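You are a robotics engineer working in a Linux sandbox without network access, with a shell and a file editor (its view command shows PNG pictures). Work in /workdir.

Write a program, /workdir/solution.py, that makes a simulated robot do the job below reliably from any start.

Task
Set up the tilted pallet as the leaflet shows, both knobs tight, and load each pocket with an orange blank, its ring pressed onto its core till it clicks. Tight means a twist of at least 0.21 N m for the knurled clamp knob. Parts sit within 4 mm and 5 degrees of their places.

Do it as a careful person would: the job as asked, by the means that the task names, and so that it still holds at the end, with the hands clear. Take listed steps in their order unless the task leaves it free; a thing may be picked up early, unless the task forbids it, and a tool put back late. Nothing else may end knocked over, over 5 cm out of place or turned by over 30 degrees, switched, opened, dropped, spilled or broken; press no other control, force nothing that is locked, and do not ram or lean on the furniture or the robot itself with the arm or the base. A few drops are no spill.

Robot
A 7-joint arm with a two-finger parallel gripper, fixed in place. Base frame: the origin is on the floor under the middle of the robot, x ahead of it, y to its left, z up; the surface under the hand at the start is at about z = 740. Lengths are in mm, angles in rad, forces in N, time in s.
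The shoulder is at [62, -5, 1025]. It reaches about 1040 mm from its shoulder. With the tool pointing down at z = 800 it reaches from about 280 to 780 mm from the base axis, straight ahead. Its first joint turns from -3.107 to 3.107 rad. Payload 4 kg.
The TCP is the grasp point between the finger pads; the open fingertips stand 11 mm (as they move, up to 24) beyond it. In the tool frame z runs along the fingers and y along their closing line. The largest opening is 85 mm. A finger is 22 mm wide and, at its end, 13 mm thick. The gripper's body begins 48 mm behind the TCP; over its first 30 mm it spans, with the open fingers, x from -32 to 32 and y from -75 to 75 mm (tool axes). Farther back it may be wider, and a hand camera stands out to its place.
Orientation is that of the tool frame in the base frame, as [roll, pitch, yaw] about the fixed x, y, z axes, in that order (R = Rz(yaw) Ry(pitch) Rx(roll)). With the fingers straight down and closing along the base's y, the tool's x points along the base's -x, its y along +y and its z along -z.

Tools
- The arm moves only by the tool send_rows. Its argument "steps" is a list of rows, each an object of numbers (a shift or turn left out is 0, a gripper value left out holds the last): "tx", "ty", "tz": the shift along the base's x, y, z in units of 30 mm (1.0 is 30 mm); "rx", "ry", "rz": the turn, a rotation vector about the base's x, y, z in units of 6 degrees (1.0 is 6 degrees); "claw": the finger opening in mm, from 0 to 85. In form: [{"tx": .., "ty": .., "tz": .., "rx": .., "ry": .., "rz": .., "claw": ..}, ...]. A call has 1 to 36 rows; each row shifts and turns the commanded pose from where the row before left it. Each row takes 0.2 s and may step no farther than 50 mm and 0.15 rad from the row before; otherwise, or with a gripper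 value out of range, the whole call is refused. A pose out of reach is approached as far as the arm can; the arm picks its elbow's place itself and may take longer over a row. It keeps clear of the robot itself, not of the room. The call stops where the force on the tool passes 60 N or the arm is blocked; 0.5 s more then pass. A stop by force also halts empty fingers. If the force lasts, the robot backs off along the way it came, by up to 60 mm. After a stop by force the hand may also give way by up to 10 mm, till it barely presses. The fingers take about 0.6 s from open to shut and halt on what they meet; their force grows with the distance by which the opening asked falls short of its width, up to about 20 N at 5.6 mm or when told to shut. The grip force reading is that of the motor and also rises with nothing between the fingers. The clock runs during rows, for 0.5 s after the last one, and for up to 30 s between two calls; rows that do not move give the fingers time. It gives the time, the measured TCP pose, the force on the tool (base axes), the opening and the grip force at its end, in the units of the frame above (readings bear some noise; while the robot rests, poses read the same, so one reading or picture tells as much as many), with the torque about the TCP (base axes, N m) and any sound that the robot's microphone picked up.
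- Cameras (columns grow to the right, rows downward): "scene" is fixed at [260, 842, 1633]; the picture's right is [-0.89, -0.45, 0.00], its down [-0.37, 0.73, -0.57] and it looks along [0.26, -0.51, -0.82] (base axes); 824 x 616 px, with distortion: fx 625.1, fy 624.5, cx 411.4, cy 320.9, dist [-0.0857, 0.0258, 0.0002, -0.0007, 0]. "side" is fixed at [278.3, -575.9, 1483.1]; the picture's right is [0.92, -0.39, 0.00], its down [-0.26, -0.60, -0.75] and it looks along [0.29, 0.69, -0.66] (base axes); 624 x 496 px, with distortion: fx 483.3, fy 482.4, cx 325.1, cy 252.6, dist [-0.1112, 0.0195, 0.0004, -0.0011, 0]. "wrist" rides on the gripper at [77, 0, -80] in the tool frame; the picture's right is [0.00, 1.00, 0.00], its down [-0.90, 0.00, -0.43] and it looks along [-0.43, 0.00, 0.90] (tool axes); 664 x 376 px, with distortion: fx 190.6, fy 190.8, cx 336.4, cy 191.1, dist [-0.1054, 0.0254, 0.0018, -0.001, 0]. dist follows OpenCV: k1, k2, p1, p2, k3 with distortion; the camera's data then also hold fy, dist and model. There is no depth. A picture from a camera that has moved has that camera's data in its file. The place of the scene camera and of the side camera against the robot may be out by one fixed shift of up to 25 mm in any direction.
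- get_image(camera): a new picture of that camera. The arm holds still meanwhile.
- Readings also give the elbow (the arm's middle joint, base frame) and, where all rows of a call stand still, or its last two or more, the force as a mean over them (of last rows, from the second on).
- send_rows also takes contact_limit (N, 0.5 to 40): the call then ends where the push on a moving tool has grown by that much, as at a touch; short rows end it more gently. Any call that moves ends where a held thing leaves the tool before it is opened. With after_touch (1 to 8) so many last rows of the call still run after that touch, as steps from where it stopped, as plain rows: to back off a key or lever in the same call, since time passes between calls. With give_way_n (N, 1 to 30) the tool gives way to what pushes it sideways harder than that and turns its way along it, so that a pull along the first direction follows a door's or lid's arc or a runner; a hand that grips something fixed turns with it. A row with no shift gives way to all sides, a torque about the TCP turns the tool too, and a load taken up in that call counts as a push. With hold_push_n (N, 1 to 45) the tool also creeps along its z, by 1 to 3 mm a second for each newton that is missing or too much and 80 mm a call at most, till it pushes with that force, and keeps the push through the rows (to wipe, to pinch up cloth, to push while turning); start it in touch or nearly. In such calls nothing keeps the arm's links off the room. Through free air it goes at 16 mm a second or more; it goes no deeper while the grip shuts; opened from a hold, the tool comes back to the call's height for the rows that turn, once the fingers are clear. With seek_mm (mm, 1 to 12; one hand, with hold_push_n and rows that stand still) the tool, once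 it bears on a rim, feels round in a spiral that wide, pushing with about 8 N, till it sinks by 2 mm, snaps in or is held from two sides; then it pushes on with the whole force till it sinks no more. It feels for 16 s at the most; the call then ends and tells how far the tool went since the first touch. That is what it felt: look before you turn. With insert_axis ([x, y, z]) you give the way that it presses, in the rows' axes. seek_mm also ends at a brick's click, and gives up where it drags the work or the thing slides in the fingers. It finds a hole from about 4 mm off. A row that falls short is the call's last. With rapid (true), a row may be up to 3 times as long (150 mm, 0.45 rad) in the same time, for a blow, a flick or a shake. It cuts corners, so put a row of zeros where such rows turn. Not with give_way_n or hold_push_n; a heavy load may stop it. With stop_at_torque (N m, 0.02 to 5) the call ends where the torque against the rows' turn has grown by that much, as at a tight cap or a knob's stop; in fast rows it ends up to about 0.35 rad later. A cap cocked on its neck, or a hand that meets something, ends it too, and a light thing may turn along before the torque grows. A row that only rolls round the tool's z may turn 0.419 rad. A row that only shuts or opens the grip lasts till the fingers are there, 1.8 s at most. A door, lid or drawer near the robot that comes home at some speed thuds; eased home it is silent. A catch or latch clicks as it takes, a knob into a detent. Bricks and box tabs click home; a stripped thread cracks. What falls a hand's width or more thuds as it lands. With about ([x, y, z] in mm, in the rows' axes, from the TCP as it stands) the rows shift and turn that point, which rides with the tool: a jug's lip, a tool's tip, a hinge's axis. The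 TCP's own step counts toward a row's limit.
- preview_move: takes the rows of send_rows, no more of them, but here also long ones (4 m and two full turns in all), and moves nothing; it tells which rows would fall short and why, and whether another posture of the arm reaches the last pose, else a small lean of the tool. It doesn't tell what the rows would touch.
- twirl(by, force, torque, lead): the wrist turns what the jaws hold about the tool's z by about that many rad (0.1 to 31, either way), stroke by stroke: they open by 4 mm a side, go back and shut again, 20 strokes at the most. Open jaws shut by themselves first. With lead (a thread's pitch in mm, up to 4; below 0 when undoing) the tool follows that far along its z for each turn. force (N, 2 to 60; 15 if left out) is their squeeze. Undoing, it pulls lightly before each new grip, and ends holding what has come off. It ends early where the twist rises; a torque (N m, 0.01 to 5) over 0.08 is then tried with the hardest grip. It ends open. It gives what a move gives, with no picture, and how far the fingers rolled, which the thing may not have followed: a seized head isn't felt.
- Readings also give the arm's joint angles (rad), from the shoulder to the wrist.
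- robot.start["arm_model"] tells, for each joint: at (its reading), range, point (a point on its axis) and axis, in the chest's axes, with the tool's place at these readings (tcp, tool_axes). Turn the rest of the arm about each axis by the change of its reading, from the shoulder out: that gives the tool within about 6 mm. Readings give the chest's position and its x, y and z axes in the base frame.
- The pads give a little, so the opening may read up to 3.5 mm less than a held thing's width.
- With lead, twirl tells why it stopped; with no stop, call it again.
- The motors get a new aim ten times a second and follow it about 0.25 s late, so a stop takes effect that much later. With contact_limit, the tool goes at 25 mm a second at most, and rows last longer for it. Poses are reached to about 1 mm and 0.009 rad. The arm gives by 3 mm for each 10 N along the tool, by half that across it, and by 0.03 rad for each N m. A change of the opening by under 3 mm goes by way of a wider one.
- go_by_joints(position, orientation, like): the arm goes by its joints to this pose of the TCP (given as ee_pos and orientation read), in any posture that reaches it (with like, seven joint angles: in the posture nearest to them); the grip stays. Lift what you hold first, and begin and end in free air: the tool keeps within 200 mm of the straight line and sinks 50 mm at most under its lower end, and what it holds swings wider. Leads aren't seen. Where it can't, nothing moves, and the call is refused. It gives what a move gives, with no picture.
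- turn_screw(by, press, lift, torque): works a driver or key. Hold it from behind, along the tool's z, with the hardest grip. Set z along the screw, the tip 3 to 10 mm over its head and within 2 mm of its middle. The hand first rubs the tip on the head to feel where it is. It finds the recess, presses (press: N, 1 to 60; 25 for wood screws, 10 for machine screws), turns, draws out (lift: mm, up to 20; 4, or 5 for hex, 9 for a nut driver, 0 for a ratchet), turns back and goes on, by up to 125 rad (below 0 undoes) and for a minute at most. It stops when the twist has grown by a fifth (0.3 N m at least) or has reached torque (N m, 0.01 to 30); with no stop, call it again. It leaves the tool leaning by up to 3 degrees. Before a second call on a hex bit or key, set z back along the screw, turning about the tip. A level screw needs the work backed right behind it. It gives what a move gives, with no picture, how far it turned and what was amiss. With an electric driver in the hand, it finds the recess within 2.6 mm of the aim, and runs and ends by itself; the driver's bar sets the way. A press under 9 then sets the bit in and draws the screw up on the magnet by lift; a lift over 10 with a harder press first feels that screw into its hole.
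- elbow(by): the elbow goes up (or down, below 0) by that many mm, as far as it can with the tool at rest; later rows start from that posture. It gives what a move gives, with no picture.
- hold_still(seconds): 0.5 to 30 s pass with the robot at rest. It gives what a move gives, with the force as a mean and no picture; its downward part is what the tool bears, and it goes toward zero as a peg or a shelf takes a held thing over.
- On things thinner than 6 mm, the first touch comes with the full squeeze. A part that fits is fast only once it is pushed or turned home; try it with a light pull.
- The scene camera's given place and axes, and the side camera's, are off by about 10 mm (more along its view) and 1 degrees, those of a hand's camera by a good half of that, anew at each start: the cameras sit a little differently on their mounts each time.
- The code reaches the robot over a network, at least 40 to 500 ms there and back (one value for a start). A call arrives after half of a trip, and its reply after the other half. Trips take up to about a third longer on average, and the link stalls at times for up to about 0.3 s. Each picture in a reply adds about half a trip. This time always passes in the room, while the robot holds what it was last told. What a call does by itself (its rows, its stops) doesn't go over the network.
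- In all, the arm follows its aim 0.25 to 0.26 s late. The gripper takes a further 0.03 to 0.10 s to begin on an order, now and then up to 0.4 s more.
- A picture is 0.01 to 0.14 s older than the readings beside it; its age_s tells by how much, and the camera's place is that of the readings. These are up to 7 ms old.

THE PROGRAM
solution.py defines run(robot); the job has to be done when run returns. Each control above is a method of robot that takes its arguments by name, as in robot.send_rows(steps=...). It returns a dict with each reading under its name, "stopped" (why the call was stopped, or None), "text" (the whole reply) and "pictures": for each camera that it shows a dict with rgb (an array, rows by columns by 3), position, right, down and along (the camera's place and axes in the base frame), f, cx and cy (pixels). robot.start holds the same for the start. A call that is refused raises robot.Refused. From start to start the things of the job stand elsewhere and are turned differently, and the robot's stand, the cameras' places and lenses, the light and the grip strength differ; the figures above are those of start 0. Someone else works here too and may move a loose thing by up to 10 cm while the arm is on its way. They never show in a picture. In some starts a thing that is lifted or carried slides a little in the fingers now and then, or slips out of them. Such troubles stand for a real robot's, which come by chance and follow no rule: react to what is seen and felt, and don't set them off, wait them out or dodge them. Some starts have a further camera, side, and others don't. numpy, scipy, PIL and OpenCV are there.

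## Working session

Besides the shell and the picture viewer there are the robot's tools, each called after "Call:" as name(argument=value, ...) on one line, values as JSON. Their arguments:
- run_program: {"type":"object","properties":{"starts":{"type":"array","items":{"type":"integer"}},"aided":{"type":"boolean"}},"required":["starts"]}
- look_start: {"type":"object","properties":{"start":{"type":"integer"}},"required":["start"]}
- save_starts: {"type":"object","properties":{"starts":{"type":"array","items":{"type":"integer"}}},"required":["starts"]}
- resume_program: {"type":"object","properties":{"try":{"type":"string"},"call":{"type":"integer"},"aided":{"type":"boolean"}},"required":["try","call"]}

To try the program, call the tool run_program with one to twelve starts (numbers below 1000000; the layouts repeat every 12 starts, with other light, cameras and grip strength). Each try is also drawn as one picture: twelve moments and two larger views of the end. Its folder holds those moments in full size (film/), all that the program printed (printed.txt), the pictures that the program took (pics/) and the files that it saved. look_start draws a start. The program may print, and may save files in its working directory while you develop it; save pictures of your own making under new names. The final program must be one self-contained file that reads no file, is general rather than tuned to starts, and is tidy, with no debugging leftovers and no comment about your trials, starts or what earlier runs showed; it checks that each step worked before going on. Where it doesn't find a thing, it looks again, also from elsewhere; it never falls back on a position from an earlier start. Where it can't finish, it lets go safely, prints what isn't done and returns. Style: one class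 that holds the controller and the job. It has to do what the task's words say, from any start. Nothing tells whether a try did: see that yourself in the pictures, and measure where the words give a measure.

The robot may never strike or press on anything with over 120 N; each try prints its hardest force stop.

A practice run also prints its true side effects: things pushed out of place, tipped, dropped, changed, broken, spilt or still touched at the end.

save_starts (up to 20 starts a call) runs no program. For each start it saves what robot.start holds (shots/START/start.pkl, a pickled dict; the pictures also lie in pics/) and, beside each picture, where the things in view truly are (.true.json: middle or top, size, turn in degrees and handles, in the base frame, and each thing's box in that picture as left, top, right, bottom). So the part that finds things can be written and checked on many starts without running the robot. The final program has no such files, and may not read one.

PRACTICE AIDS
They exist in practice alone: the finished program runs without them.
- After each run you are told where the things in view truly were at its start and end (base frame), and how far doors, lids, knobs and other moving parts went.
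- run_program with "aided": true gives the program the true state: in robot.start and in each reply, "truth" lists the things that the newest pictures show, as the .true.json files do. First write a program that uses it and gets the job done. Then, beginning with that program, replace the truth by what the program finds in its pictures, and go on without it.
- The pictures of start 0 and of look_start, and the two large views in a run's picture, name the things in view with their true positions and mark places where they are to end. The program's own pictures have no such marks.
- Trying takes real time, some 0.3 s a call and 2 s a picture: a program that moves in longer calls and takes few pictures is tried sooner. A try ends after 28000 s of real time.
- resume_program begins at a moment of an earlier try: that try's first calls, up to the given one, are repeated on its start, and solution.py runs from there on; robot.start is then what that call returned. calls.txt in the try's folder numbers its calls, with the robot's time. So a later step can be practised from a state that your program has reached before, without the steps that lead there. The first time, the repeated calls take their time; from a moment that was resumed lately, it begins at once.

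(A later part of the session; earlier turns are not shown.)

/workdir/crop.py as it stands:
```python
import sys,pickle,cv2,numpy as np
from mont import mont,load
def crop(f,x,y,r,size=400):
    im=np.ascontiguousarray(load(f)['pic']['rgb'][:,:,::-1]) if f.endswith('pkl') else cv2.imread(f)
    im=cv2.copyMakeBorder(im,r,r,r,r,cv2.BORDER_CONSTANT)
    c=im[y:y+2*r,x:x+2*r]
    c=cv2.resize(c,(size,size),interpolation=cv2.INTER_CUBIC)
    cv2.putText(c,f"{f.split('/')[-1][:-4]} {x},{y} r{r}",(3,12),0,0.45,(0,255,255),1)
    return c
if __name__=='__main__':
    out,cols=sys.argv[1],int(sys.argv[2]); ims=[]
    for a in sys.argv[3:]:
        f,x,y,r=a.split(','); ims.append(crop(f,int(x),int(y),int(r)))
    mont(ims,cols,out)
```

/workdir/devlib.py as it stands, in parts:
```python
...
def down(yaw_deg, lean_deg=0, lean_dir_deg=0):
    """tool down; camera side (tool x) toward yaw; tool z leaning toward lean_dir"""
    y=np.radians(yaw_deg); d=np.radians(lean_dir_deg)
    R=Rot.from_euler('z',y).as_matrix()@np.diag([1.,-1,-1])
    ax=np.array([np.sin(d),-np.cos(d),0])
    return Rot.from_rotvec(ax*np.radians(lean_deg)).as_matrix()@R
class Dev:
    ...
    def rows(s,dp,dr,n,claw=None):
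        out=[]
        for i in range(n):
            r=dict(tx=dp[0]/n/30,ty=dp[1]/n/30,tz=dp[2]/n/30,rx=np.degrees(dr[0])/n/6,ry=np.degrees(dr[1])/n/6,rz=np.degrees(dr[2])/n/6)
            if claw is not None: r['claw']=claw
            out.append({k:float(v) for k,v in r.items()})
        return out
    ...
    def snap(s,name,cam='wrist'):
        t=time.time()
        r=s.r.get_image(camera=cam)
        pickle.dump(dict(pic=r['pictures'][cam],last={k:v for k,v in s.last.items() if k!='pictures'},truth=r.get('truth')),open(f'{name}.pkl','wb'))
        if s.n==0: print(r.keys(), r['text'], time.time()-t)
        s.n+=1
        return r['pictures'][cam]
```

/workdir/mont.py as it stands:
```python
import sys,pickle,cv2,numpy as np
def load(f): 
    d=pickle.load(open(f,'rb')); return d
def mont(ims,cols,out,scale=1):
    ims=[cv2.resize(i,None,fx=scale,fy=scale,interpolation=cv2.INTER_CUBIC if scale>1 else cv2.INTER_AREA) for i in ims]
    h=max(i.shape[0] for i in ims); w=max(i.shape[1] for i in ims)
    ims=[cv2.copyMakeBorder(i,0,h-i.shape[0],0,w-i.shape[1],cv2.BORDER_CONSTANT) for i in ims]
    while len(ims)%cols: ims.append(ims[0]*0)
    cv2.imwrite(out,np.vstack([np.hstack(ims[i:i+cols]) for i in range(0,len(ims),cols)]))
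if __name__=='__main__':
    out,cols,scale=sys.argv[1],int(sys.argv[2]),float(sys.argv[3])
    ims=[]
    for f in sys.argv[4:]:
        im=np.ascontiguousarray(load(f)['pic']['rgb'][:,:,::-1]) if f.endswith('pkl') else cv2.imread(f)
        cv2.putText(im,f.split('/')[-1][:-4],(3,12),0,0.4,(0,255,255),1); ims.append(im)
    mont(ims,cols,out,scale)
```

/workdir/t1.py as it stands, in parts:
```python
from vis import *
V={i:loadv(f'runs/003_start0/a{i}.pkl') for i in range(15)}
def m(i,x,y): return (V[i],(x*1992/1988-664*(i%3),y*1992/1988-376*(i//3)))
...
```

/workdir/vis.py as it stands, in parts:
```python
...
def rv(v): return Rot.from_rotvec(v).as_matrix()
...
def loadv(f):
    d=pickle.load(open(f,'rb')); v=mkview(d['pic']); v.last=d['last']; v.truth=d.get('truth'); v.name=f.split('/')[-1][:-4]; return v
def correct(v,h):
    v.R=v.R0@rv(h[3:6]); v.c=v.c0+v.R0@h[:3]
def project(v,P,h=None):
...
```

```bash
cd /workdir; cat >> vis.py <<'EOF'

def greenness(rgb):
    f=rgb.astype(np.float32)
    return (f[...,1]-np.maximum(f[...,0],f[...,2]))/(f[...,1]+12)
def sample(v,uv):
    if not hasattr(v,'f'): v.f=v.rgb.astype(np.float32)
    sh=uv.shape[:-1]; u=uv.reshape(-1,2).astype(np.float32)
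    return np.stack([map_coordinates(v.f[...,k],[u[:,1],u[:,0]],order=1,mode='nearest') for k in range(3)],-1).reshape(*sh,3)
def fingermask(v):
    m=np.zeros(v.rgb.shape[:2],np.uint8)
    cv2.fillPoly(m,[np.array([[235,238],[275,238],[275,300],[250,376],[50,376],[130,320],[200,290]]),np.array([[398,238],[440,238],[470,290],[540,320],[620,376],[420,376],[398,300]])],1)
    return m
def circle(r,n=48,inward=False):
    a=np.arange(n)*2*np.pi/n; N=np.stack([np.cos(a),np.sin(a)],1)
    return r*N,(-N if inward else N)
def rect(L,W,step=6,margin=4):
    P=[];N=[]
    for s in (-1,1):
        x=np.linspace(-1,1,step if step>20 else 40)*(L/2-margin); P.append(np.stack([x,0*x+s*W/2],1)); N.append(np.tile([0,s],(len(x),1)))
        y=np.linspace(-1,1,24)*(W/2-margin); P.append(np.stack([0*y+s*L/2,y],1)); N.append(np.tile([s,0],(len(y),1)))
    return np.vstack(P),np.vstack(N).astype(float)
def sil(c,o,R,P,N,z0,z1):
    """silhouette points of a prism seen from c: points and outward normals in the world"""
    cl=(c-o)@R
    vis=((cl[:2]-P)*N).sum(1)>0
    Q=np.c_[P,np.where(vis,z0,z1)]
    return o+Q@R.T, np.c_[N,0*N[:,0]]@R.T, np.c_[-N[:,1],N[:,0],0*N[:,0]]@R.T
def edges(v,P,N,T,reach,need='green'):
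    u=project(v,P); t=project(v,P+0.5*T)-u; t/=np.linalg.norm(t,axis=1)[:,None]+1e-9
    n=np.stack([t[:,1],-t[:,0]],1); n*=np.sign(((project(v,P+0.5*N)-u)*n).sum(1))[:,None]
    H,W=v.rgb.shape[:2]
    ok=(u[:,0]>4)&(u[:,0]<W-5)&(u[:,1]>4)&(u[:,1]<H-5)&((P-v.c)@v.R[:,2]>20)
    u=np.where(ok[:,None],u,10)
    if not hasattr(v,'mask'): v.mask=fingermask(v)
    ok&=v.mask[u[:,1].astype(int),u[:,0].astype(int)]==0
    s=np.arange(-reach-3,reach+3.01,0.5)
    C=sum(sample(v,u[:,None]+s[None,:,None]*n[:,None]+k*t[:,None]) for k in(-1,0,1))/3
    D=C[:,2:]-C[:,:-2]; D=D[:,5:-5]
    G=np.sqrt((D.mean(-1))**2+6*((D-D.mean(-1,keepdims=True))**2).sum(-1))
    g=greenness(C); gin=g[:,1:-11]; gout=g[:,11:-1]
    if need=='green': good=(gout>0.09)&(gin<0.06)
    elif need=='greenblack': good=((gout>0.09)&(gin<0.06))|((C[:,11:-1].mean(-1)<0.5*C[:,1:-11].mean(-1))&(abs(gin)<0.08))
    else: good=np.ones_like(G,bool)
    s=s[6:-6]
    S=G*good*np.exp(-0.5*(s/(reach*0.8))**2)
    k=np.clip(S.argmax(1),1,len(s)-2); i=np.arange(len(k))
    a,b,c=G[i,k-1],G[i,k],G[i,k+1]
    off=np.clip(0.5*(a-c)/np.minimum(a-2*b+c,-1e-3),-1,1)*0.5
    ok&=(S[i,k]>5)
    return u+(s[k]+off)[:,None]*n,n,ok
EOF
cat > t2.py <<'EOF'
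from vis import *
from mont import mont
V=[loadv(f'runs/003_start0/a{i}.pkl') for i in range(15)]
rings=[(745,-148),(587,-47),(724,-283),(617,-213),(470,-241)]
p0=dict(hx=0,hy=0,hz=-8,wx=0,wy=0,wz=0,df=0,dcx=0,dcy=0,dk1=0,dk2=0,px=648,py=199,pz=782,pyaw=-np.pi/2,tilt=0.3,L=310,W=176,th=6,
 qx=625,qy=566,qyaw=np.radians(-75),qL=290,qW=156,qt=3,ua=50,uy=33,la=100,ly=-33,side=58,tz=740,rr=27.5,rh=31)
for i,r in enumerate(rings): p0[f'r{i}x'],p0[f'r{i}y']=r
def diamond(cx,cy,side):
    P=[];N=[]
    for k in range(4):
        a=np.pi/4+k*np.pi/2; n=np.array([np.cos(a),np.sin(a)]); t=np.array([-n[1],n[0]])
        for s in np.linspace(-16,16,7): P.append(np.array([cx,cy])+n*side/2+s*t); N.append(-n)
    return np.array(P),np.array(N)
def model(p,c):
    out=[]
    R=rv([0,0,p['pyaw']])@rv([p['tilt'],0,0])
    P,N=rect(p['L'],p['W'])
    out.append((*sil(c,np.array([p['px'],p['py'],p['pz']]),R,P,N,-p['th'],0),'greenblack'))
    R=rv([0,0,p['qyaw']]); o=np.array([p['qx'],p['qy'],p['tz']])
    parts=[rect(p['qL'],p['qW'])]+[diamond(x,y,p['side']) for x,y in [(-p['ua'],p['uy']),(p['ua'],p['uy']),(-p['la'],p['ly']),(0,p['ly']),(p['la'],p['ly'])]]
    out.append((*sil(c,o,R,np.vstack([a for a,b in parts]),np.vstack([b for a,b in parts]),0,p['qt']),'green'))
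    for i in range(5):
        out.append((*sil(c,np.array([p[f'r{i}x'],p[f'r{i}y'],p['tz']]),np.eye(3),*circle(p['rr']),1,p['rh']),'green'))
    return out
def H(p): return np.array([p[k] for k in 'hx hy hz wx wy wz df dcx dcy dk1 dk2'.split()])
def fit(p,free,reach,V):
    obs=[]
    for v in V:
        correct(v,H(p)); K,d=v.K,v.dist
        v.K=K+np.array([p['df'],p['df'],p['dcx'],p['dcy']]); v.dist=d+np.array([p['dk1'],p['dk2'],0,0,0])
        e=[edges(v,P,N,T,reach,need) for P,N,T,need in model(p,v.c)]
        v.K,v.dist=K,d
        obs.append((v.c.copy(),*[np.concatenate([x[k] for x in e]) for k in range(3)]))
    def res(x):
        q=dict(p); q.update(zip(free,x)); out=[]
        for v,(c,u,n,ok) in zip(V,obs):
            P=np.vstack([m[0] for m in model(q,c)])
            out.append(((project(v,P[ok],H(q))-u[ok])*n[ok]).sum(1))
        return np.concatenate(out)
    s=least_squares(res,[p[k] for k in free],loss='cauchy',f_scale=max(0.3,reach/6),x_scale='jac',max_nfev=6)
    p.update(zip(free,s.x)); print(reach,len(s.fun),np.median(abs(s.fun)).round(3))
    return obs
if __name__=='__main__':
    p=dict(p0)
    base=[k for k in p if k not in 'df dcx dcy dk1 dk2'.split()]
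    fit(p,'hx hy hz wx wy wz px py pz pyaw tilt L W'.split(),10,V)
    fit(p,'hx hy hz wx wy wz px py pz pyaw tilt L W'.split(),8,V)
    for r in (5,3,2): fit(p,base,r,V)
    print({k:round(float(x),4 if k[0]=='w' or 'yaw' in k or k=='tilt' else 2) for k,x in p.items()})
    pickle.dump(p,open('p0.pkl','wb'))
    for r in (2,2): fit(p,list(p),r,V)
    print({k:round(float(x),4) for k,x in p.items()})
EOF
time python3 t2.py
```

```text
10 3387 2.367
8 4077 0.647
5 4058 0.282
3 3930 0.23
2 3876 0.218
{'hx': -0.34, 'hy': -7.46, 'hz': 9.38, 'wx': 0.0055, 'wy': 0.0036, 'wz': 0.0016, 'df': 0.0, 'dcx': 0.0, 'dcy': 0.0, 'dk1': 0.0, 'dk2': 0.0, 'px': 650.29, 'py': 198.92, 'pz': 780.6, 'pyaw': -1.5713, 'tilt': 0.3053, 'L': 310.12, 'W': 176.14, 'th': 5.2, 'qx': 624.74, 'qy': 566.23, 'qyaw': -1.3163, 'qL': 289.38, 'qW': 155.84, 'qt': 1.51, 'ua': 50.11, 'uy': 33.15, 'la': 100.2, 'ly': -33.07, 'side': 57.28, 'tz': 740.38, 'rr': 27.46, 'rh': 29.69, 'r0x': 745.19, 'r0y': -148.12, 'r1x': 587.97, 'r1y': -47.55, 'r2x': 724.75, 'r2y': -282.43, 'r3x': 617.11, 'r3y': -213.02, 'r4x': 471.1, 'r4y': -241.89}
2 3871 0.21
2 3888 0.209
{'hx': -0.8519, 'hy': -7.6341, 'hz': 9.3704, 'wx': 0.0065, 'wy': 0.0028, 'wz': 0.0019, 'df': 0.133, 'dcx': -0.6102, 'dcy': -0.4162, 'dk1': -0.0009, 'dk2': 0.0002, 'px': 650.2694, 'py': 198.9705, 'pz': 780.5459, 'pyaw': -1.5715, 'tilt': 0.3043, 'L': 310.2044, 'W': 176.0845, 'th': 5.0731, 'qx': 624.7223, 'qy': 566.28, 'qyaw': -1.3159, 'qL': 289.5797, 'qW': 155.8212, 'qt': 1.5361, 'ua': 50.1455, 'uy': 33.1164, 'la': 100.112, 'ly': -33.0641, 'side': 57.3579, 'tz': 740.519, 'rr': 27.5059, 'rh': 29.4326, 'r0x': 745.0165, 'r0y': -148.3178, 'r1x': 587.9064, 'r1y': -47.5847, 'r2x': 724.3624, 'r2y': -282.4627, 'r3x': 616.6426, 'r3y': -213.4619, 'r4x': 470.977, 'r4y': -241.7671}
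real	1m48.542s
user	1m47.357s
sys	0m0.458s
```

```bash
cd /workdir; cat > t3.py <<'EOF'
from vis import *
from mont import mont
from t2 import H
p=pickle.load(open('p0.pkl','rb'))
V={i:loadv(f'runs/003_start0/a{i}.pkl') for i in range(15)}
for v in V.values(): correct(v,H(p))
Rp=rv([0,0,p['pyaw']])@rv([p['tilt'],0,0]); op=np.array([p['px'],p['py'],p['pz']])
Rq=rv([0,0,p['qyaw']]); oq=np.array([p['qx'],p['qy'],740])
def ortho(v,o,ex,ey,xr,yr,res):
    X,Y=np.meshgrid(np.arange(xr[0],xr[1],res),np.arange(yr[1],yr[0],-res))
    u=project(v,o+X[...,None]*ex+Y[...,None]*ey).astype(np.float32)
    return cv2.remap(np.ascontiguousarray(v.rgb[:,:,::-1]),u[...,0],u[...,1],cv2.INTER_CUBIC)
def grid(im,xr,yr,res,step=10):
    for x in np.arange(np.ceil(xr[0]/step)*step,xr[1],step):
        c=int((x-xr[0])/res); im[::4,c]=(0,255,255); cv2.putText(im,'%d'%x,(c+1,10),0,0.33,(0,255,255))
    for y in np.arange(np.ceil(yr[0]/step)*step+step,yr[1],step):
        r=int((yr[1]-y)/res); im[r,::4]=(0,255,255); cv2.putText(im,'%d'%y,(1,r-1),0,0.33,(0,255,255))
    return im
def og(v,o,ex,ey,xr,yr,res,step=10): return grid(ortho(v,o,np.array(ex),np.array(ey),xr,yr,res),xr,yr,res,step)
if __name__=='__main__':
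    ims=[]
    # studs, in the plane through the stud seen from the side
    ims.append(og(V[6],op+Rp@[-120,0,0],Rp[:,1],Rp[:,2],(10,60),(-5,45),0.125,5))
    ims.append(og(V[11],op+Rp@[120,0,0],Rp[:,1],Rp[:,2],(10,60),(-5,45),0.125,5))
    ims.append(og(V[4],op+Rp@[0,33,0],Rp[:,0],Rp[:,2],(-145,-95),(-5,45),0.125,5))
    ims.append(og(V[3],op+Rp@[0,33,0],Rp[:,0],Rp[:,2],(95,145),(-5,45),0.125,5))
    ims.append(og(V[8],oq+[0,0,3],Rq[:,0],Rq[:,1],(95,145),(8,58),0.125,5))
    ims.append(og(V[8],oq+[0,0,3],Rq[:,0],Rq[:,1],(-145,-95),(8,58),0.125,5))
    ims.append(og(V[8],oq+[0,0,3],Rq[:,0],Rq[:,1],(0,100),(-17,83),0.25,10))
    ims.append(og(V[8],oq+[0,0,28],Rq[:,0],Rq[:,1],(-25,25),(25,75),0.125,5))
    ims.append(og(V[9],oq+[0,0,28],Rq[:,0],Rq[:,1],(-25,25),(25,75),0.125,5))
    ims.append(og(V[11],op+Rp@[148,0,0],Rp[:,1],Rp[:,2],(-100,-50),(-20,30),0.125,5))
    ims.append(og(V[6],op+Rp@[-148,0,0],Rp[:,1],Rp[:,2],(-100,-50),(-20,30),0.125,5))
    ims.append(og(V[6],np.array([op[0],op[1],744]),Rp[:,0],rv([0,0,p['pyaw']])[:,1],(-250,-50),(-100,100),0.5,20))
    mont(ims,4,'v/m.png')
EOF
python3 t3.py
```

```text
(no output)
```

View /workdir/v/m.png

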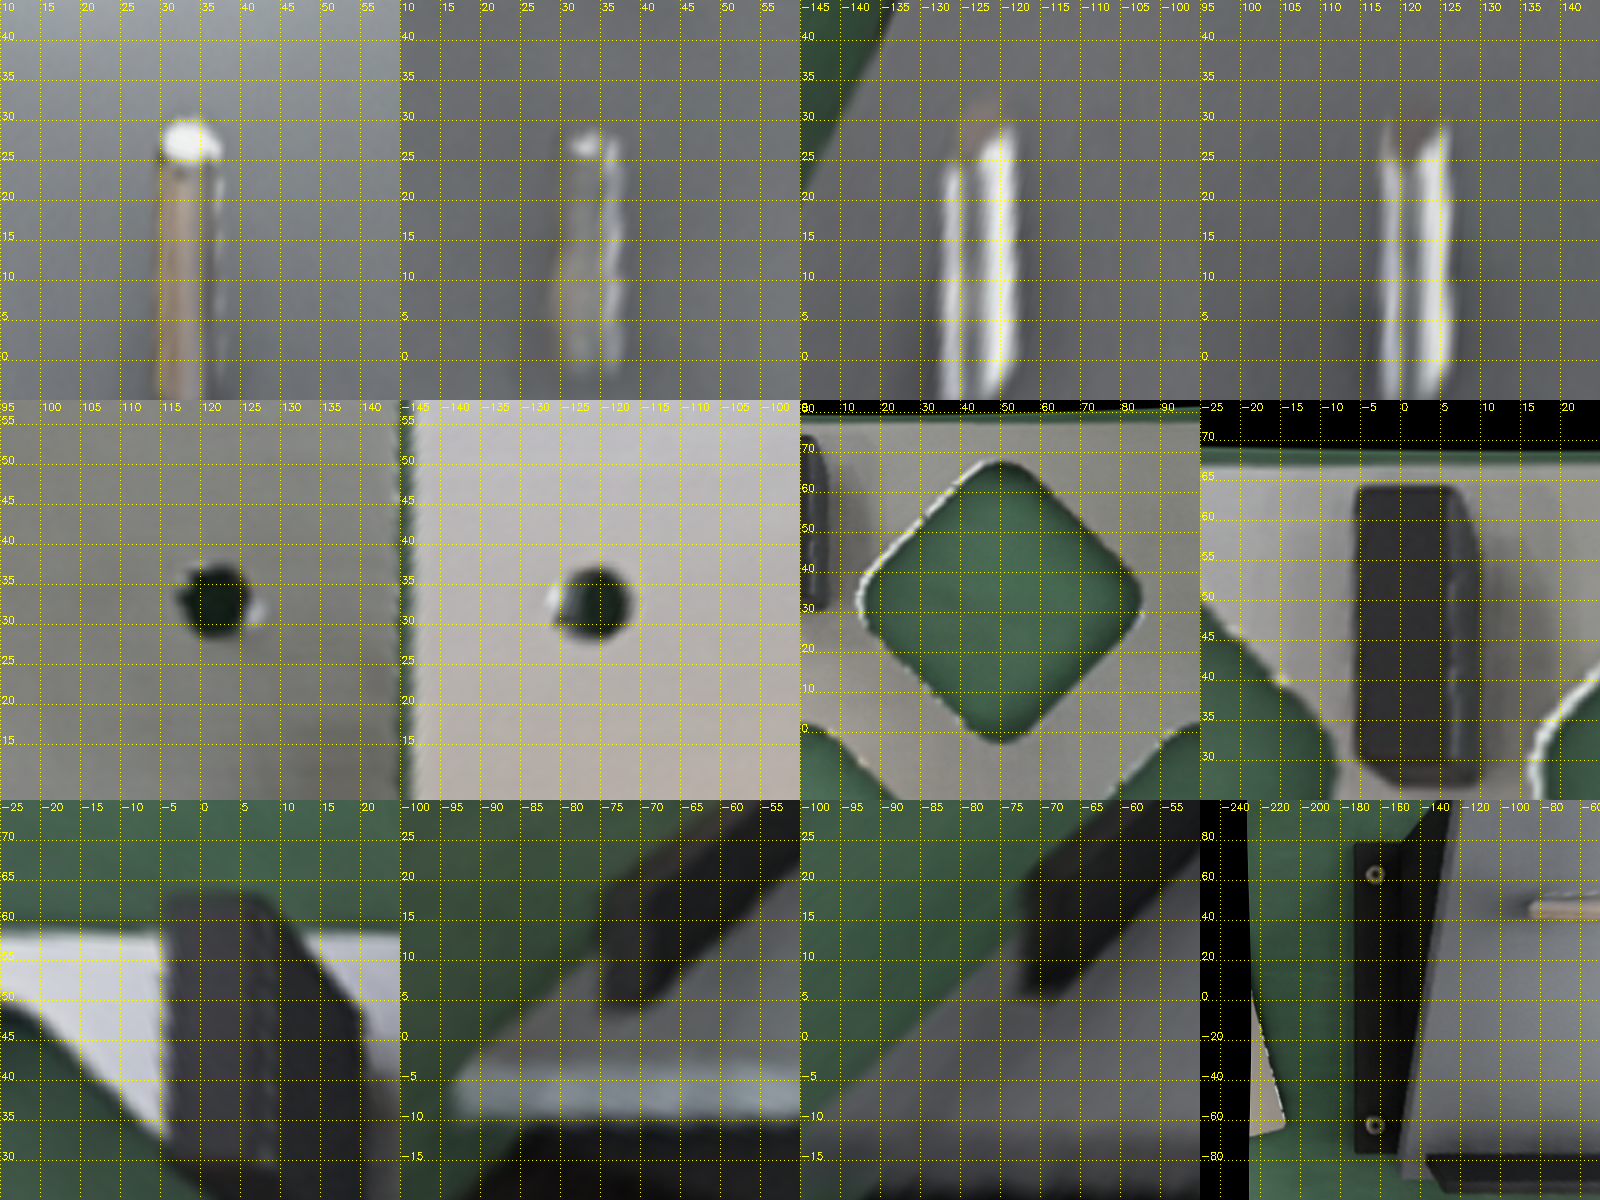

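```bash
cd /workdir; cat >> devlib.py <<'EOF'

def rv(v): return Rot.from_rotvec(v).as_matrix()
class Dev2(Dev):
    """tracks the commanded pose"""
    def __init__(s,robot):
        super().__init__(robot); s.sync()
    def sync(s): s.cp,s.cR=s.p,s.R
    def rep(s,tag,extra=False):
        l=s.last
        print(tag,'p',np.round(s.p,1),'err',np.round(s.p-s.cp,1),np.round(Rot.from_matrix(s.R@s.cR.T).as_rotvec(),3),'F',l['wrist_force'],l['torque'],'w',l['grip_width'],l['gripper_force'],l['stopped'],'t',l['time'])
        known=('time','ee_pos','orient','wrist_f','torque','grip','joint','elbow','chest')
        for line in l['text'].split('\n'):
            if not line.startswith(known): print('    |',line)
    def to(s,p,R=None,claw=None,step=40,tag='to',hold=0,**kw):
        R=s.cR if R is None else R
        dp=np.array(p)-s.cp; dr=Rot.from_matrix(R@s.cR.T).as_rotvec()
        n=int(max(1,np.ceil(np.linalg.norm(dp)/step),np.ceil(np.linalg.norm(dr)/0.13)))
        s.last=s.r.send_rows(steps=s.rows(dp,dr,n,claw)+[{}]*hold,**kw)
        s.cp,s.cR=np.array(p,float),R
        s.rep(tag)
        if s.last['stopped'] or 'hold_push_n' in kw: s.sync()
        return s.last
    def by(s,d,**kw): return s.to(s.cp+np.array(d),**kw)
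    def grip(s,w,n=4): 
        s.last=s.r.send_rows(steps=[dict(claw=w)]*n); s.rep('grip')
    def joints(s,p,R,like):
        s.last=s.r.go_by_joints(position=list(map(float,p)),orientation=list(Rot.from_matrix(R).as_euler('xyz')),like=like); s.cp,s.cR=np.array(p,float),R; s.rep('joints')
OP=np.array([650.29,198.92,780.6]); RP=rv([0,0,-1.5713])@rv([0.3053,0,0])
RT=RP@np.array([[0,1,0],[1,0,0],[0,0,-1.]])
def pal(x,y,z): return OP+RP@np.array([x,y,z],float)
EOF
cat > solution.py <<'EOF'
import sys,os
sys.path.insert(0,'/workdir')
from devlib import *
def run(robot):
    d=Dev2(robot)
    d.joints([560,-130,1000],down(0),[0,0.4,0,1.5,0,1.2,0])
    d.by([0,0,-150]); d.by([0,0,0]); d.by([0,0,0]); d.by([1,0,0]); d.by([1,0,0]); d.by([0,1,0]); d.by([0,.5,0]); d.by([0,0,-.5]);d.by([-2,-1.5,0.5])
    d.to([400,60,850]);d.by([0,0,0]); d.to([400,60,800],hold=3)
    d.to([450,100,790],down(0))
    for w in (85,55,30,18,0):
        d.grip(w)
        d.to([450,100,745],step=3,contact_limit=3,tag='touch%d'%w)
        d.by([0,0,0])
        d.to([450,100,775])
    d.grip(36)
    d.to([503,152,860],down(90)); d.to([503,152,860],down(0))
    d.to([503,152,860],down(100-90))
    d.snap('b0')
    d.to([503,152,860],down(90)); d.to([503,152,800]); d.snap('b1')
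    d.to([503,152,768]); d.snap('b2'); d.grip(0); d.snap('b3')
    d.by([0,0,100]); d.snap('b4')
    d.to(pal(122.5,33,100),RT); d.snap('b5')
    d.to(pal(122.5,33,20+30+4),RT,hold=2); d.snap('b6')
    d.to(pal(122.5,33,22),step=1.5,contact_limit=3); d.snap('b7')
EOF
```

```text
(no output)
```

Call:
run_program(starts=[0], aided=true)

```text
start 0: the program ran to its end; ended at 87 s after 54 calls; force stops 0; side effects: gp spacer0 is still touched; picture: runs/004_start0/film.png
truly, at the start (base frame, mm): pocket plate middle [625.0, 566.0, 754.0], turned -75.0 degrees; brass spacer middle [503.0, 152.0, 748.0], turned 5.0 degrees; brass spacer middle [674.0, -17.0, 748.0], turned 161.0 degrees; orange cored blank middle [500.0, 218.0, 766.0], turned 179.0 degrees; orange cored blank middle [769.0, -60.0, 766.0], turned 77.0 degrees; orange cored blank middle [473.0, -151.0, 766.0], turned 56.0 degrees; orange cored blank middle [510.0, 37.0, 766.0], turned -170.0 degrees; orange cored blank middle [798.0, 150.0, 766.0], turned -177.0 degrees; knurled clamp knob middle [490.0, 344.0, 750.0], turned 133.0 degrees; knurled clamp knob middle [463.0, 290.0, 750.0], turned 7.0 degrees; orange blank ring middle [745.0, -148.0, 756.0], turned -125.0 degrees; orange blank ring middle [587.0, -47.0, 756.0], turned -71.0 degrees; orange blank ring middle [724.0, -283.0, 756.0], turned 33.0 degrees; orange blank ring middle [617.0, -213.0, 756.0], turned 158.0 degrees; orange blank ring middle [470.0, -241.0, 756.0], turned 7.0 degrees
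truly, at the end (base frame, mm): pocket plate middle [625.0, 566.0, 754.0], turned -75.0 degrees; brass spacer middle [679.0, 77.0, 800.0], turned -85.0 degrees; brass spacer middle [674.0, -17.0, 748.0], turned 161.0 degrees; orange cored blank middle [500.0, 218.0, 766.0], turned 179.0 degrees; orange cored blank middle [769.0, -60.0, 766.0], turned 77.0 degrees; orange cored blank middle [473.0, -151.0, 766.0], turned 56.0 degrees; orange cored blank middle [510.0, 37.0, 766.0], turned -170.0 degrees; orange cored blank middle [798.0, 150.0, 766.0], turned -177.0 degrees; knurled clamp knob middle [490.0, 344.0, 750.0], turned 133.0 degrees; knurled clamp knob middle [463.0, 290.0, 750.0], turned 7.0 degrees; orange blank ring middle [745.0, -148.0, 756.0], turned -125.0 degrees; orange blank ring middle [587.0, -47.0, 756.0], turned -71.0 degrees; orange blank ring middle [724.0, -283.0, 756.0], turned 33.0 degrees; orange blank ring middle [617.0, -213.0, 756.0], turned 158.0 degrees; orange blank ring middle [470.0, -241.0, 756.0], turned 7.0 degrees; leaflet middle [997.0, 222.0, 873.0], turned -93.0 degrees
n row 6: the force on the tool changed by as much as was asked; the commanded pose now lies on the row's line, as far along as the tool got
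to p [450.1 100.4 764. ] err [-1.1 -0.5  0.2] [0. 0. 0.] F [0.2, 0.0, -0.5] [0.0, -0.05, -0.02] w 0.0 14.3 None t 54.9
    | mean force: [0.01, 0.09, 0.0]
to p [449.2  98.9 774.6] err [-0.8 -1.1 -0.4] [ 0.002 -0.002  0.   ] F [0.0, 0.3, -0.2] [0.01, 0.01, 0.0] w 0.0 15.1 None t 55.9
grip p [449.1  99.4 774.8] err [-0.9 -0.6 -0.2] [ 0.002 -0.     0.   ] F [0.3, 0.1, 0.6] [-0.01, -0.01, -0.03] w 36.1 0.0 None t 57.6
    | mean force: [0.01, -0.16, -0.25]
to p [503.4 150.8 860.6] err [ 0.4 -1.2  0.6] [0.005 0.004 0.001] F [0.7, -0.3, -0.2] [0.03, -0.02, 0.0] w 36.1 0.1 None t 61.1
to p [501.4 151.2 859.6] err [-1.6 -0.8 -0.4] [ 0.004  0.002 -0.   ] F [-1.5, -1.1, -0.1] [0.01, -0.06, 0.02] w 36.1 0.0 None t 64.5
to p [502.7 150.9 860.1] err [-0.3 -1.1  0.1] [0.004 0.001 0.005] F [0.3, 0.1, -0.3] [-0.04, -0.01, 0.02] w 36.1 0.1 None t 65.6
dict_keys(['stopped', 'text', 'taken', 'truth', 'pictures']) taken 2.2660763263702393
to p [502.6 151.6 860. ] err [-0.4 -0.4  0. ] [-0.003  0.004  0.   ] F [0.2, 0.4, 1.2] [0.0, 0.02, 0.02] w 36.1 0.1 None t 68.9
to p [502.5 152.2 800.1] err [-0.5  0.2  0.1] [-0.003  0.006  0.001] F [0.4, -0.4, 1.2] [0.02, 0.0, 0.0] w 36.1 0.1 None t 70.0
to p [504.3 151.1 768.6] err [ 1.3 -0.9  0.6] [-0.003  0.004  0.   ] F [0.4, 0.7, 0.7] [0.02, 0.01, 0.03] w 36.1 0.2 None t 71.3
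grip p [504.  151.  768.8] err [ 1.  -1.   0.8] [-0.003  0.004  0.   ] F [-0.5, -0.8, 0.1] [0.01, -0.02, 0.01] w 17.8 20.2 None t 73.7
    | mean force: [0.19, -0.01, 0.03]
to p [502.2 151.2 866.6] err [-0.8 -0.8 -1.4] [-0.003  0.004  0.   ] F [-0.6, -0.9, -0.7] [0.01, 0.01, -0.02] w 17.8 19.5 None t 75.6
to p [649.7  76.1 885.8] err [-1.9 -0.3 -0.1] [ 0.002 -0.002  0.006] F [-0.8, -0.8, -0.1] [0.0, 0.03, -0.02] w 17.8 20.0 None t 79.4
to p [664.2  77.  842.8] err [-1.3  0.6  0.8] [ 0.003 -0.002  0.007] F [-0.3, 2.2, -1.1] [0.02, 0.0, 0.01] w 17.8 19.9 None t 81.3
    | mean force: [0.0, 1.74, -0.49]
to p [671.4  77.2 818.7] err [-3.7  0.8  7.2] [ 0.002 -0.002  0.006] F [-0.9, 1.2, -0.4] [0.02, 0.01, -0.02] w 17.8 19.8 stopped in row 20: the force on the tool changed by as much as was asked; the commanded pose now lies on the row's line, as far along as the tool got t 86.4
    | stopped in row 20: the force on the tool changed by as much as was asked; the commanded pose now lies on the row's line, as far along as the tool got
```

```bash
cd /workdir; head -52 runs/004_start0/printed.txt | cut -c1-175; D=runs/004_start0; python3 crop.py v/m.png 4 $D/b1.pkl,336,230,70 $D/b2.pkl,336,250,70 $D/b3.pkl,336,250,70 $D/b4.pkl,336,250,70 $D/b5.pkl,336,230,70 $D/b6.pkl,336,250,70 $D/b7.pkl,336,250,70 $D/b7.pkl,336,230,180
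```

```text
joints p [ 559.9 -129.7 1000. ] err [-0.1  0.3  0. ] [-0.002  0.002 -0.002] F [0.1, 0.6, 0.6] [0.01, -0.01, 0.01] w 85.1 0.0 None t 9.3
to p [ 559.2 -129.3  851.1] err [-0.8  0.7  1.1] [-0.002  0.004 -0.002] F [-0.1, 0.4, 0.3] [-0.02, -0.02, 0.0] w 85.1 0.1 None t 10.9
to p [ 559.2 -129.4  851. ] err [-0.8  0.6  1. ] [-0.002  0.002 -0.002] F [0.0, -0.1, 1.0] [0.01, 0.0, -0.02] w 85.1 0.0 None t 11.8
    | mean force: [0.19, 0.18, -0.16]
to p [ 559.2 -129.4  851. ] err [-0.8  0.6  1. ] [-0.002  0.002 -0.002] F [0.4, 0.0, 0.5] [0.02, 0.01, -0.01] w 85.1 0.0 None t 12.8
    | mean force: [-0.01, -0.46, 0.14]
to p [ 560.5 -130.2  850.9] err [-0.5 -0.2  0.9] [-0.002  0.002 -0.002] F [-1.2, 0.4, 0.5] [0.03, -0.01, -0.03] w 85.1 0.2 None t 13.7
to p [ 562.3 -130.4  850. ] err [ 0.3 -0.4  0. ] [-0.002  0.002 -0.002] F [0.0, 0.0, -0.1] [0.02, 0.01, -0.03] w 85.1 0.0 None t 14.7
to p [ 562.8 -129.2  850.7] err [ 0.8 -0.2  0.7] [-0.002  0.002 -0.002] F [0.3, -0.3, -0.4] [0.0, 0.01, -0.04] w 85.1 0.0 None t 15.6
to p [ 562.  -128.4  850.3] err [0.  0.1 0.3] [-0.002  0.002 -0.002] F [0.5, -0.8, -0.3] [-0.01, -0.06, -0.01] w 85.1 0.1 None t 16.6
to p [ 562.  -128.   849.2] err [ 0.   0.5 -0.3] [-0.002  0.002 -0.002] F [1.3, -0.1, 1.0] [-0.02, 0.03, 0.0] w 85.1 0.0 None t 17.5
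to p [ 560.6 -130.2  849.2] err [ 0.6 -0.2 -0.8] [-0.002  0.002 -0.002] F [1.1, -0.3, -0.5] [-0.02, 0.04, 0.0] w 85.1 0.2 None t 18.5
to p [399.8  60.6 848.6] err [-0.2  0.6 -1.4] [-0.004 -0.002 -0.002] F [0.2, 0.3, -0.5] [-0.03, -0.01, -0.02] w 85.1 0.1 None t 20.6
to p [399.6  60.4 847.8] err [-0.4  0.4 -2.2] [-0.002  0.002 -0.002] F [-0.9, 0.4, 0.5] [-0.03, -0.03, -0.02] w 85.1 0.1 None t 21.6
    | mean force: [0.0, -0.3, 0.3]
to p [399.   61.1 799.5] err [-1.   1.1 -0.5] [-0.002  0.002 -0.002] F [0.4, -0.7, -0.7] [0.0, -0.01, 0.01] w 85.1 0.0 None t 23.3
    | mean force: [-0.05, -0.2, -0.31]
to p [449.9  99.2 790.1] err [-0.1 -0.8  0.1] [-0.002  0.002 -0.002] F [-0.2, -0.1, 0.0] [-0.01, -0.01, 0.01] w 85.1 0.1 None t 25.2
grip p [450.3 100.9 790.1] err [0.3 0.9 0.1] [-0.002  0.002 -0.002] F [-0.3, 0.1, 0.5] [-0.01, -0.01, -0.02] w 85.1 0.1 None t 27.5
    | mean force: [0.1, 0.03, 0.04]
touch85 p [449.8  99.8 750.7] err [-0.2 -0.2  5.7] [-0.001  0.002 -0.002] F [0.6, -0.4, 0.3] [0.0, -0.01, -0.02] w 85.1 0.0 stopped in row 15: the force on the tool changed by
    | stopped in row 15: the force on the tool changed by as much as was asked; the commanded pose now lies on the row's line, as far along as the tool got
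to p [449.9  99.9 750.8] err [0.1 0.1 0.1] [-0.001  0.     0.   ] F [0.1, 0.0, -0.6] [0.04, 0.01, 0.05] w 85.1 0.0 None t 32.2
    | mean force: [-0.28, -0.18, 0.36]
to p [449.6  98.7 775.6] err [-0.4 -1.3  0.6] [-0.001 -0.002  0.   ] F [0.6, -0.1, -1.3] [-0.02, 0.0, 0.0] w 85.1 0.2 None t 33.2
grip p [450.   98.8 775.5] err [ 0.  -1.2  0.5] [-0.001 -0.002  0.   ] F [0.0, -0.2, -0.2] [-0.02, 0.0, 0.01] w 55.1 0.0 None t 35.1
    | mean force: [-0.11, -0.03, -0.04]
touch55 p [449.6 100.  759.9] err [-0.4  0.  14.9] [-0.001  0.     0.   ] F [0.6, 0.3, 0.3] [0.02, -0.03, 0.03] w 55.1 0.0 stopped in row 7: the force on the tool changed by a
    | stopped in row 7: the force on the tool changed by as much as was asked; the commanded pose now lies on the row's line, as far along as the tool got
to p [449.6 100.1 759.9] err [0.  0.1 0. ] [-0.    -0.002 -0.   ] F [-0.2, 0.0, 0.0] [0.02, 0.01, 0.0] w 55.1 0.2 None t 38.2
    | mean force: [0.15, -0.35, 0.18]
to p [450.  100.4 775.2] err [0.  0.4 0.2] [-0.    -0.002 -0.   ] F [-0.2, -0.6, 0.0] [0.03, 0.0, -0.04] w 55.1 0.0 None t 39.2
grip p [449.6 100.1 774.9] err [-0.4  0.1 -0.1] [-0.    -0.002 -0.   ] F [0.0, 0.3, 0.7] [-0.01, 0.01, 0.02] w 30.6 0.1 None t 41.1
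    | mean force: [0.02, -0.1, 0.21]
touch30 p [450.1 100.3 763.6] err [ 0.1  0.3 18.6] [-0.    -0.002 -0.   ] F [0.1, -1.1, 0.7] [-0.02, -0.05, 0.03] w 30.6 0.0 stopped in row 6: the force on the tool changed by
    | stopped in row 6: the force on the tool changed by as much as was asked; the commanded pose now lies on the row's line, as far along as the tool got
to p [450.  100.3 763.6] err [-0.1  0.   0. ] [0. 0. 0.] F [-0.4, -0.3, 0.3] [0.0, 0.04, -0.02] w 30.6 0.1 None t 44.0
    | mean force: [0.04, -0.09, 0.02]
to p [449.8  99.1 774.5] err [-0.2 -0.9 -0.5] [ 0.001 -0.     0.   ] F [-0.1, -0.3, -0.2] [-0.01, 0.0, -0.01] w 30.6 0.0 None t 44.9
grip p [449.7  99.2 774.3] err [-0.3 -0.8 -0.7] [0. 0. 0.] F [-0.3, 0.4, 0.8] [0.0, 0.02, 0.01] w 18.5 0.0 None t 46.6
    | mean force: [0.04, 0.11, -0.08]
touch18 p [449.9  99.3 764.3] err [-0.1 -0.7 19.3] [0. 0. 0.] F [-0.6, -0.4, -0.1] [-0.01, 0.04, 0.0] w 18.5 0.1 stopped in row 5: the force on the tool changed by as much as 
    | stopped in row 5: the force on the tool changed by as much as was asked; the commanded pose now lies on the row's line, as far along as the tool got
to p [449.   99.  764.4] err [-0.9 -0.3  0.1] [0. 0. 0.] F [-0.3, 0.6, 0.2] [0.0, 0.0, 0.01] w 18.5 0.0 None t 49.4
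    | mean force: [0.1, 0.15, 0.33]
to p [449.7 100.3 775.4] err [-0.3  0.3  0.4] [-0.    -0.002 -0.   ] F [0.3, 0.3, 0.7] [0.0, -0.01, 0.0] w 18.5 0.0 None t 50.4
grip p [449.7 100.2 775.2] err [-0.3  0.2  0.2] [0. 0. 0.] F [-0.2, -0.2, -0.1] [-0.02, 0.01, 0.03] w 0.0 14.9 None t 52.1
    | mean force: [-0.04, -0.09, -0.18]
touch0 p [451.2 100.9 763.8] err [ 1.2  0.9 18.8] [0. 0. 0.] F [0.0, 0.7, 0.1] [0.0, -0.01, 0.0] w 0.0 15.3 stopped in row 6: the force on the tool changed by as much as was a
    | stopped in row 6: the force on the tool changed by as much as was asked; the commanded pose now lies on the row's line, as far along as the tool got
to p [450.1 100.4 764. ] err [-1.1 -0.5  0.2] [0. 0. 0.] F [0.2, 0.0, -0.5] [0.0, -0.05, -0.02] w 0.0 14.3 None t 54.9
    | mean force: [0.01, 0.09, 0.0]
```

View /workdir/v/m.png

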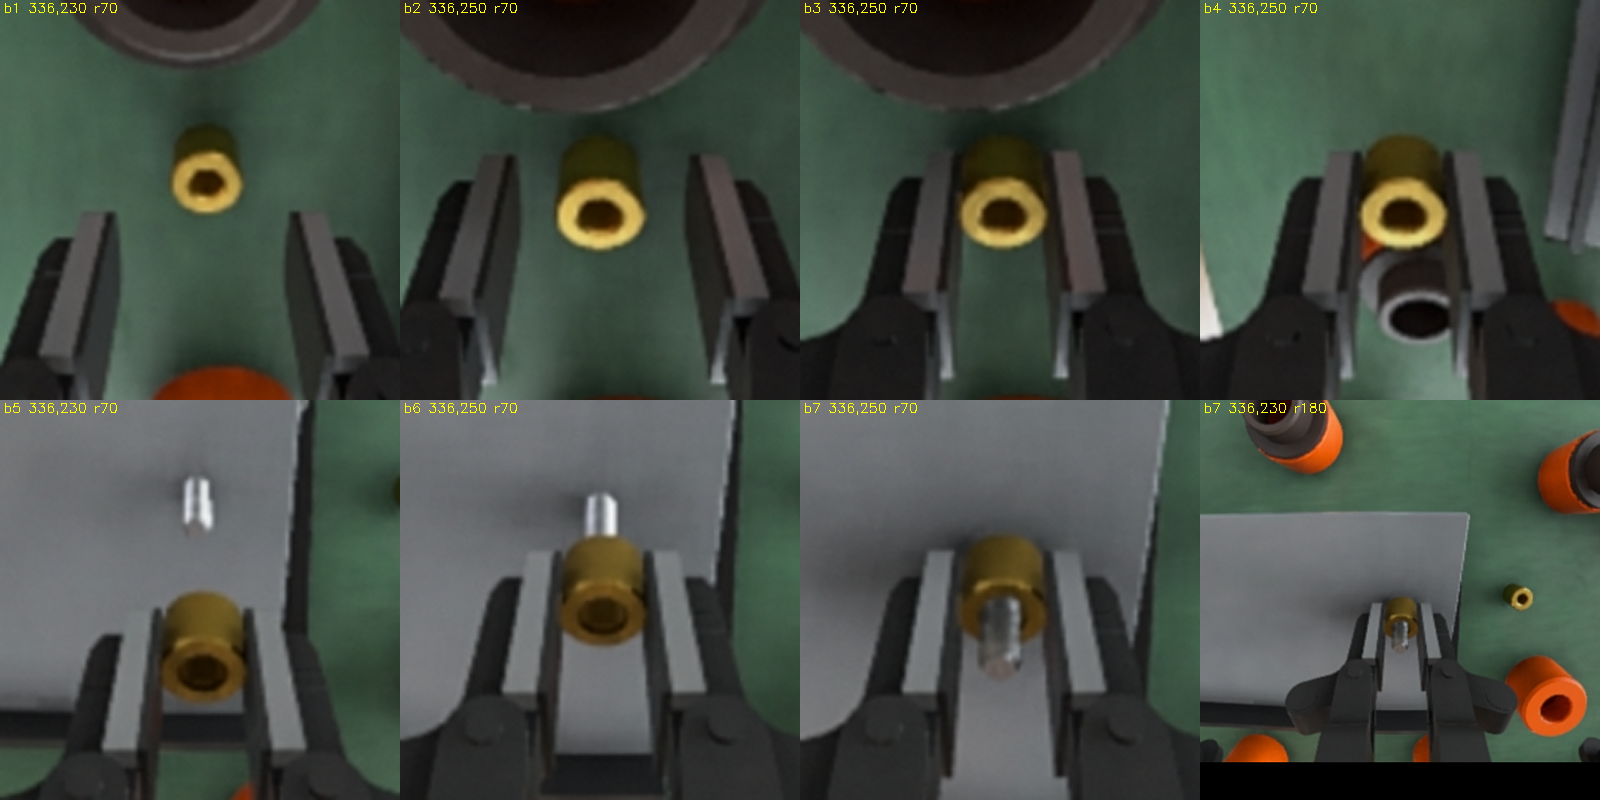

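```bash
cd /workdir; cat >> devlib.py <<'EOF'
def loc(p): return np.round((np.array(p)-OP)@RP,1)
N=RP[:,2]
def ext(w): return 10.7+57.15*(np.sqrt(1-((w/2-5.3)/57.15)**2)-0.759)
EOF
cat > solution.py <<'EOF'
import sys,os
sys.path.insert(0,'/workdir')
from devlib import *
def run(robot):
    d=Dev2(robot)
    d.cR=RT
    d.by([0,0,0],hold=4,hold_push_n=6); print(loc(d.p))
    d.grip(30); d.to(pal(122.5,33,80),RT)
    d.grip(18)
    for x,y in ((90,60),(90,-50),(-90,-50),(-90,60)):
        d.to(pal(x,y,32),RT); d.to(pal(x,y,20),step=1,contact_limit=3); print(loc(d.p)); d.to(pal(x,y,70),RT)
    d.to(pal(122.5,33,70),RT); d.grip(0); d.to(pal(122.5,33,60),RT); d.to(pal(122.5,33,45),step=1,contact_limit=3); print(loc(d.p)); d.to(pal(122.5,33,80),RT)
    d.to([674,-17,880],down(-90),claw=36); d.to([674,-17,768]); d.grip(0); d.by([0,0,110]); 
    d.to(pal(-122.5,33,100),RT); d.to(pal(-122.5+2.5,33+2,28.5+30+3),RT,hold=2); print(loc(d.p))
    d.to(pal(-122.5+2.5,33+2,24),step=1.5,contact_limit=3); print(loc(d.p)); d.snap('c0')
    d.by([0,0,0],hold=4,hold_push_n=8,seek_mm=5); print(loc(d.p)); d.snap('c1')
    d.grip(30); d.to(pal(-122.5,33,100),RT); d.snap('c2')
    yaw=-75.4; Rq=rv([0,0,np.radians(yaw)]); oq=np.array([624.75,566.25,740])
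    R=down(yaw+90,28,yaw+90)
    h=oq+Rq@[0,45,12]
    d.to(h-R[:,2]*(24+90),R,claw=34); d.snap('c3'); d.to(h-R[:,2]*24); d.snap('c4'); d.snap('c4s','scene')
    d.grip(0); d.snap('c5'); d.by([0,0,20],step=5,hold=4); d.snap('c6'); d.by([0,0,80],step=15,hold=4); d.snap('c7'); d.snap('c7s','scene')
EOF
```

```text
(no output)
```

Call:
resume_program(try="runs/004_start0", call=53, aided=true)

```text
start 0: the program ran to its end; ended at 159 s after 46 calls; force stops 0; side effects: gp plate is still touched; picture: runs/005_start0/film.png
truly, at the start (base frame, mm): pocket plate middle [625.0, 566.0, 754.0], turned -75.0 degrees; brass spacer middle [503.0, 152.0, 748.0], turned 5.0 degrees; brass spacer middle [674.0, -17.0, 748.0], turned 161.0 degrees; orange cored blank middle [500.0, 218.0, 766.0], turned 179.0 degrees; orange cored blank middle [769.0, -60.0, 766.0], turned 77.0 degrees; orange cored blank middle [473.0, -151.0, 766.0], turned 56.0 degrees; orange cored blank middle [510.0, 37.0, 766.0], turned -170.0 degrees; orange cored blank middle [798.0, 150.0, 766.0], turned -177.0 degrees; knurled clamp knob middle [490.0, 344.0, 750.0], turned 133.0 degrees; knurled clamp knob middle [463.0, 290.0, 750.0], turned 7.0 degrees; orange blank ring middle [745.0, -148.0, 756.0], turned -125.0 degrees; orange blank ring middle [587.0, -47.0, 756.0], turned -71.0 degrees; orange blank ring middle [724.0, -283.0, 756.0], turned 33.0 degrees; orange blank ring middle [617.0, -213.0, 756.0], turned 158.0 degrees; orange blank ring middle [470.0, -241.0, 756.0], turned 7.0 degrees
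truly, at the end (base frame, mm): pocket plate middle [625.0, 566.0, 852.0], turned -75.0 degrees; brass spacer middle [679.0, 78.0, 799.0], turned -95.0 degrees; brass spacer middle [679.0, 321.0, 799.0], turned -109.0 degrees; orange cored blank middle [500.0, 218.0, 766.0], turned 179.0 degrees; orange cored blank middle [769.0, -60.0, 766.0], turned 77.0 degrees; orange cored blank middle [473.0, -151.0, 766.0], turned 56.0 degrees; orange cored blank middle [510.0, 37.0, 766.0], turned -170.0 degrees; orange cored blank middle [798.0, 150.0, 766.0], turned -177.0 degrees; knurled clamp knob middle [490.0, 344.0, 750.0], turned 133.0 degrees; knurled clamp knob middle [463.0, 290.0, 750.0], turned 7.0 degrees; orange blank ring middle [745.0, -148.0, 756.0], turned -125.0 degrees; orange blank ring middle [587.0, -47.0, 756.0], turned -71.0 degrees; orange blank ring middle [724.0, -283.0, 756.0], turned 33.0 degrees; orange blank ring middle [617.0, -213.0, 756.0], turned 158.0 degrees; orange blank ring middle [470.0, -241.0, 756.0], turned 7.0 degrees
.   ] F [0.0, 0.5, -0.5] [0.01, 0.04, 0.0] w 17.9 19.7 None t 126.4
to p [652.2 320.3 886.8] err [ 0.4 -1.1  0.9] [ 0.01  -0.004  0.002] F [-0.6, -0.7, -0.9] [0.01, 0.01, -0.01] w 17.9 19.9 None t 129.9
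to p [665.8 316.9 848.8] err [ 0.6 -2.  -1. ] [ 0.006  0.    -0.002] F [0.8, 0.6, -0.4] [0.02, 0.01, 0.0] w 17.9 19.5 None t 131.2
    | mean force: [0.13, -0.02, -0.57]
[-118.    35.2   60.4]
to p [666.9 317.1 846.4] err [-9.6 -1.8 32.4] [ 0.006  0.    -0.002] F [-1.0, 0.6, -0.3] [-0.05, 0.04, 0.03] w 17.9 19.8 stopped in row 5: the force on the tool changed by as much as was asked; the commanded pose now lies on the row's line, as far along as the tool got t 133.0
    | stopped in row 5: the force on the tool changed by as much as was asked; the commanded pose now lies on the row's line, as far along as the tool got
[-118.2   35.6   57.8]
dict_keys(['stopped', 'text', 'taken', 'truth', 'pictures']) taken 2.2362449169158936
to p [674.6 321.3 818.1] err [  7.7   4.2 -28.3] [-0.    -0.008  0.001] F [-0.4, 0.3, 0.0] [-0.04, 0.02, -0.01] w 17.9 20.1 stopped in row 5: it sank and bears again, or is held from two sides; the commanded pose is now the measured one t 140.8
    | mean force: [-1.74, -0.06, 4.99]
    | the tool went since the first touch: [6.9, 3.4, -28.5]
    | stopped in row 5: it sank and bears again, or is held from two sides; the commanded pose is now the measured one
[-122.4   34.4   28.5]
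grip p [674.9 321.4 818.2] err [0.3 0.1 0.1] [0. 0. 0.] F [-0.3, -0.2, 0.8] [0.03, -0.04, 0.03] w 30.0 0.1 None t 142.9
    | mean force: [-0.24, 0.01, -0.08]
to p [650.6 320.3 884.9] err [-1.2 -1.1 -1. ] [ 0.005 -0.005 -0.002] F [-0.1, 0.1, -1.0] [0.01, -0.01, 0.01] w 30.0 0.0 None t 144.0
to p [617.5 565.5 851.6] err [ 1.   1.4 -1.1] [-0.    -0.    -0.002] F [1.3, -0.2, -0.1] [0.02, 0.0, -0.01] w 33.9 0.0 None t 146.5
to p [657.  575.2 775.3] err [-0.4  0.4  2.1] [ 0.003  0.    -0.002] F [0.4, -0.1, -0.2] [0.02, 0.02, -0.02] w 33.9 0.2 None t 149.1
grip p [656.6 575.6 775.4] err [-0.8  0.8  2.2] [ 0.003  0.    -0.   ] F [0.3, -1.9, 0.2] [-0.1, 0.08, 0.08] w 14.2 20.3 None t 152.0
    | mean force: [-0.02, -0.31, 0.06]
to p [656.6 574.3 792.7] err [-0.8 -0.5 -0.5] [ 0.003 -0.    -0.002] F [0.2, -0.4, -4.4] [0.04, -0.14, 0.02] w 14.2 20.2 None t 155.5
    | mean force: [-0.02, 0.0, -3.39]
to p [657.2 574.4 872.8] err [-0.2 -0.4 -0.4] [ 0.003 -0.    -0.002] F [-0.1, -0.6, -4.1] [0.0, -0.1, -0.01] w 14.2 20.2 None t 158.6
    | mean force: [-0.13, 0.02, -3.07]
```

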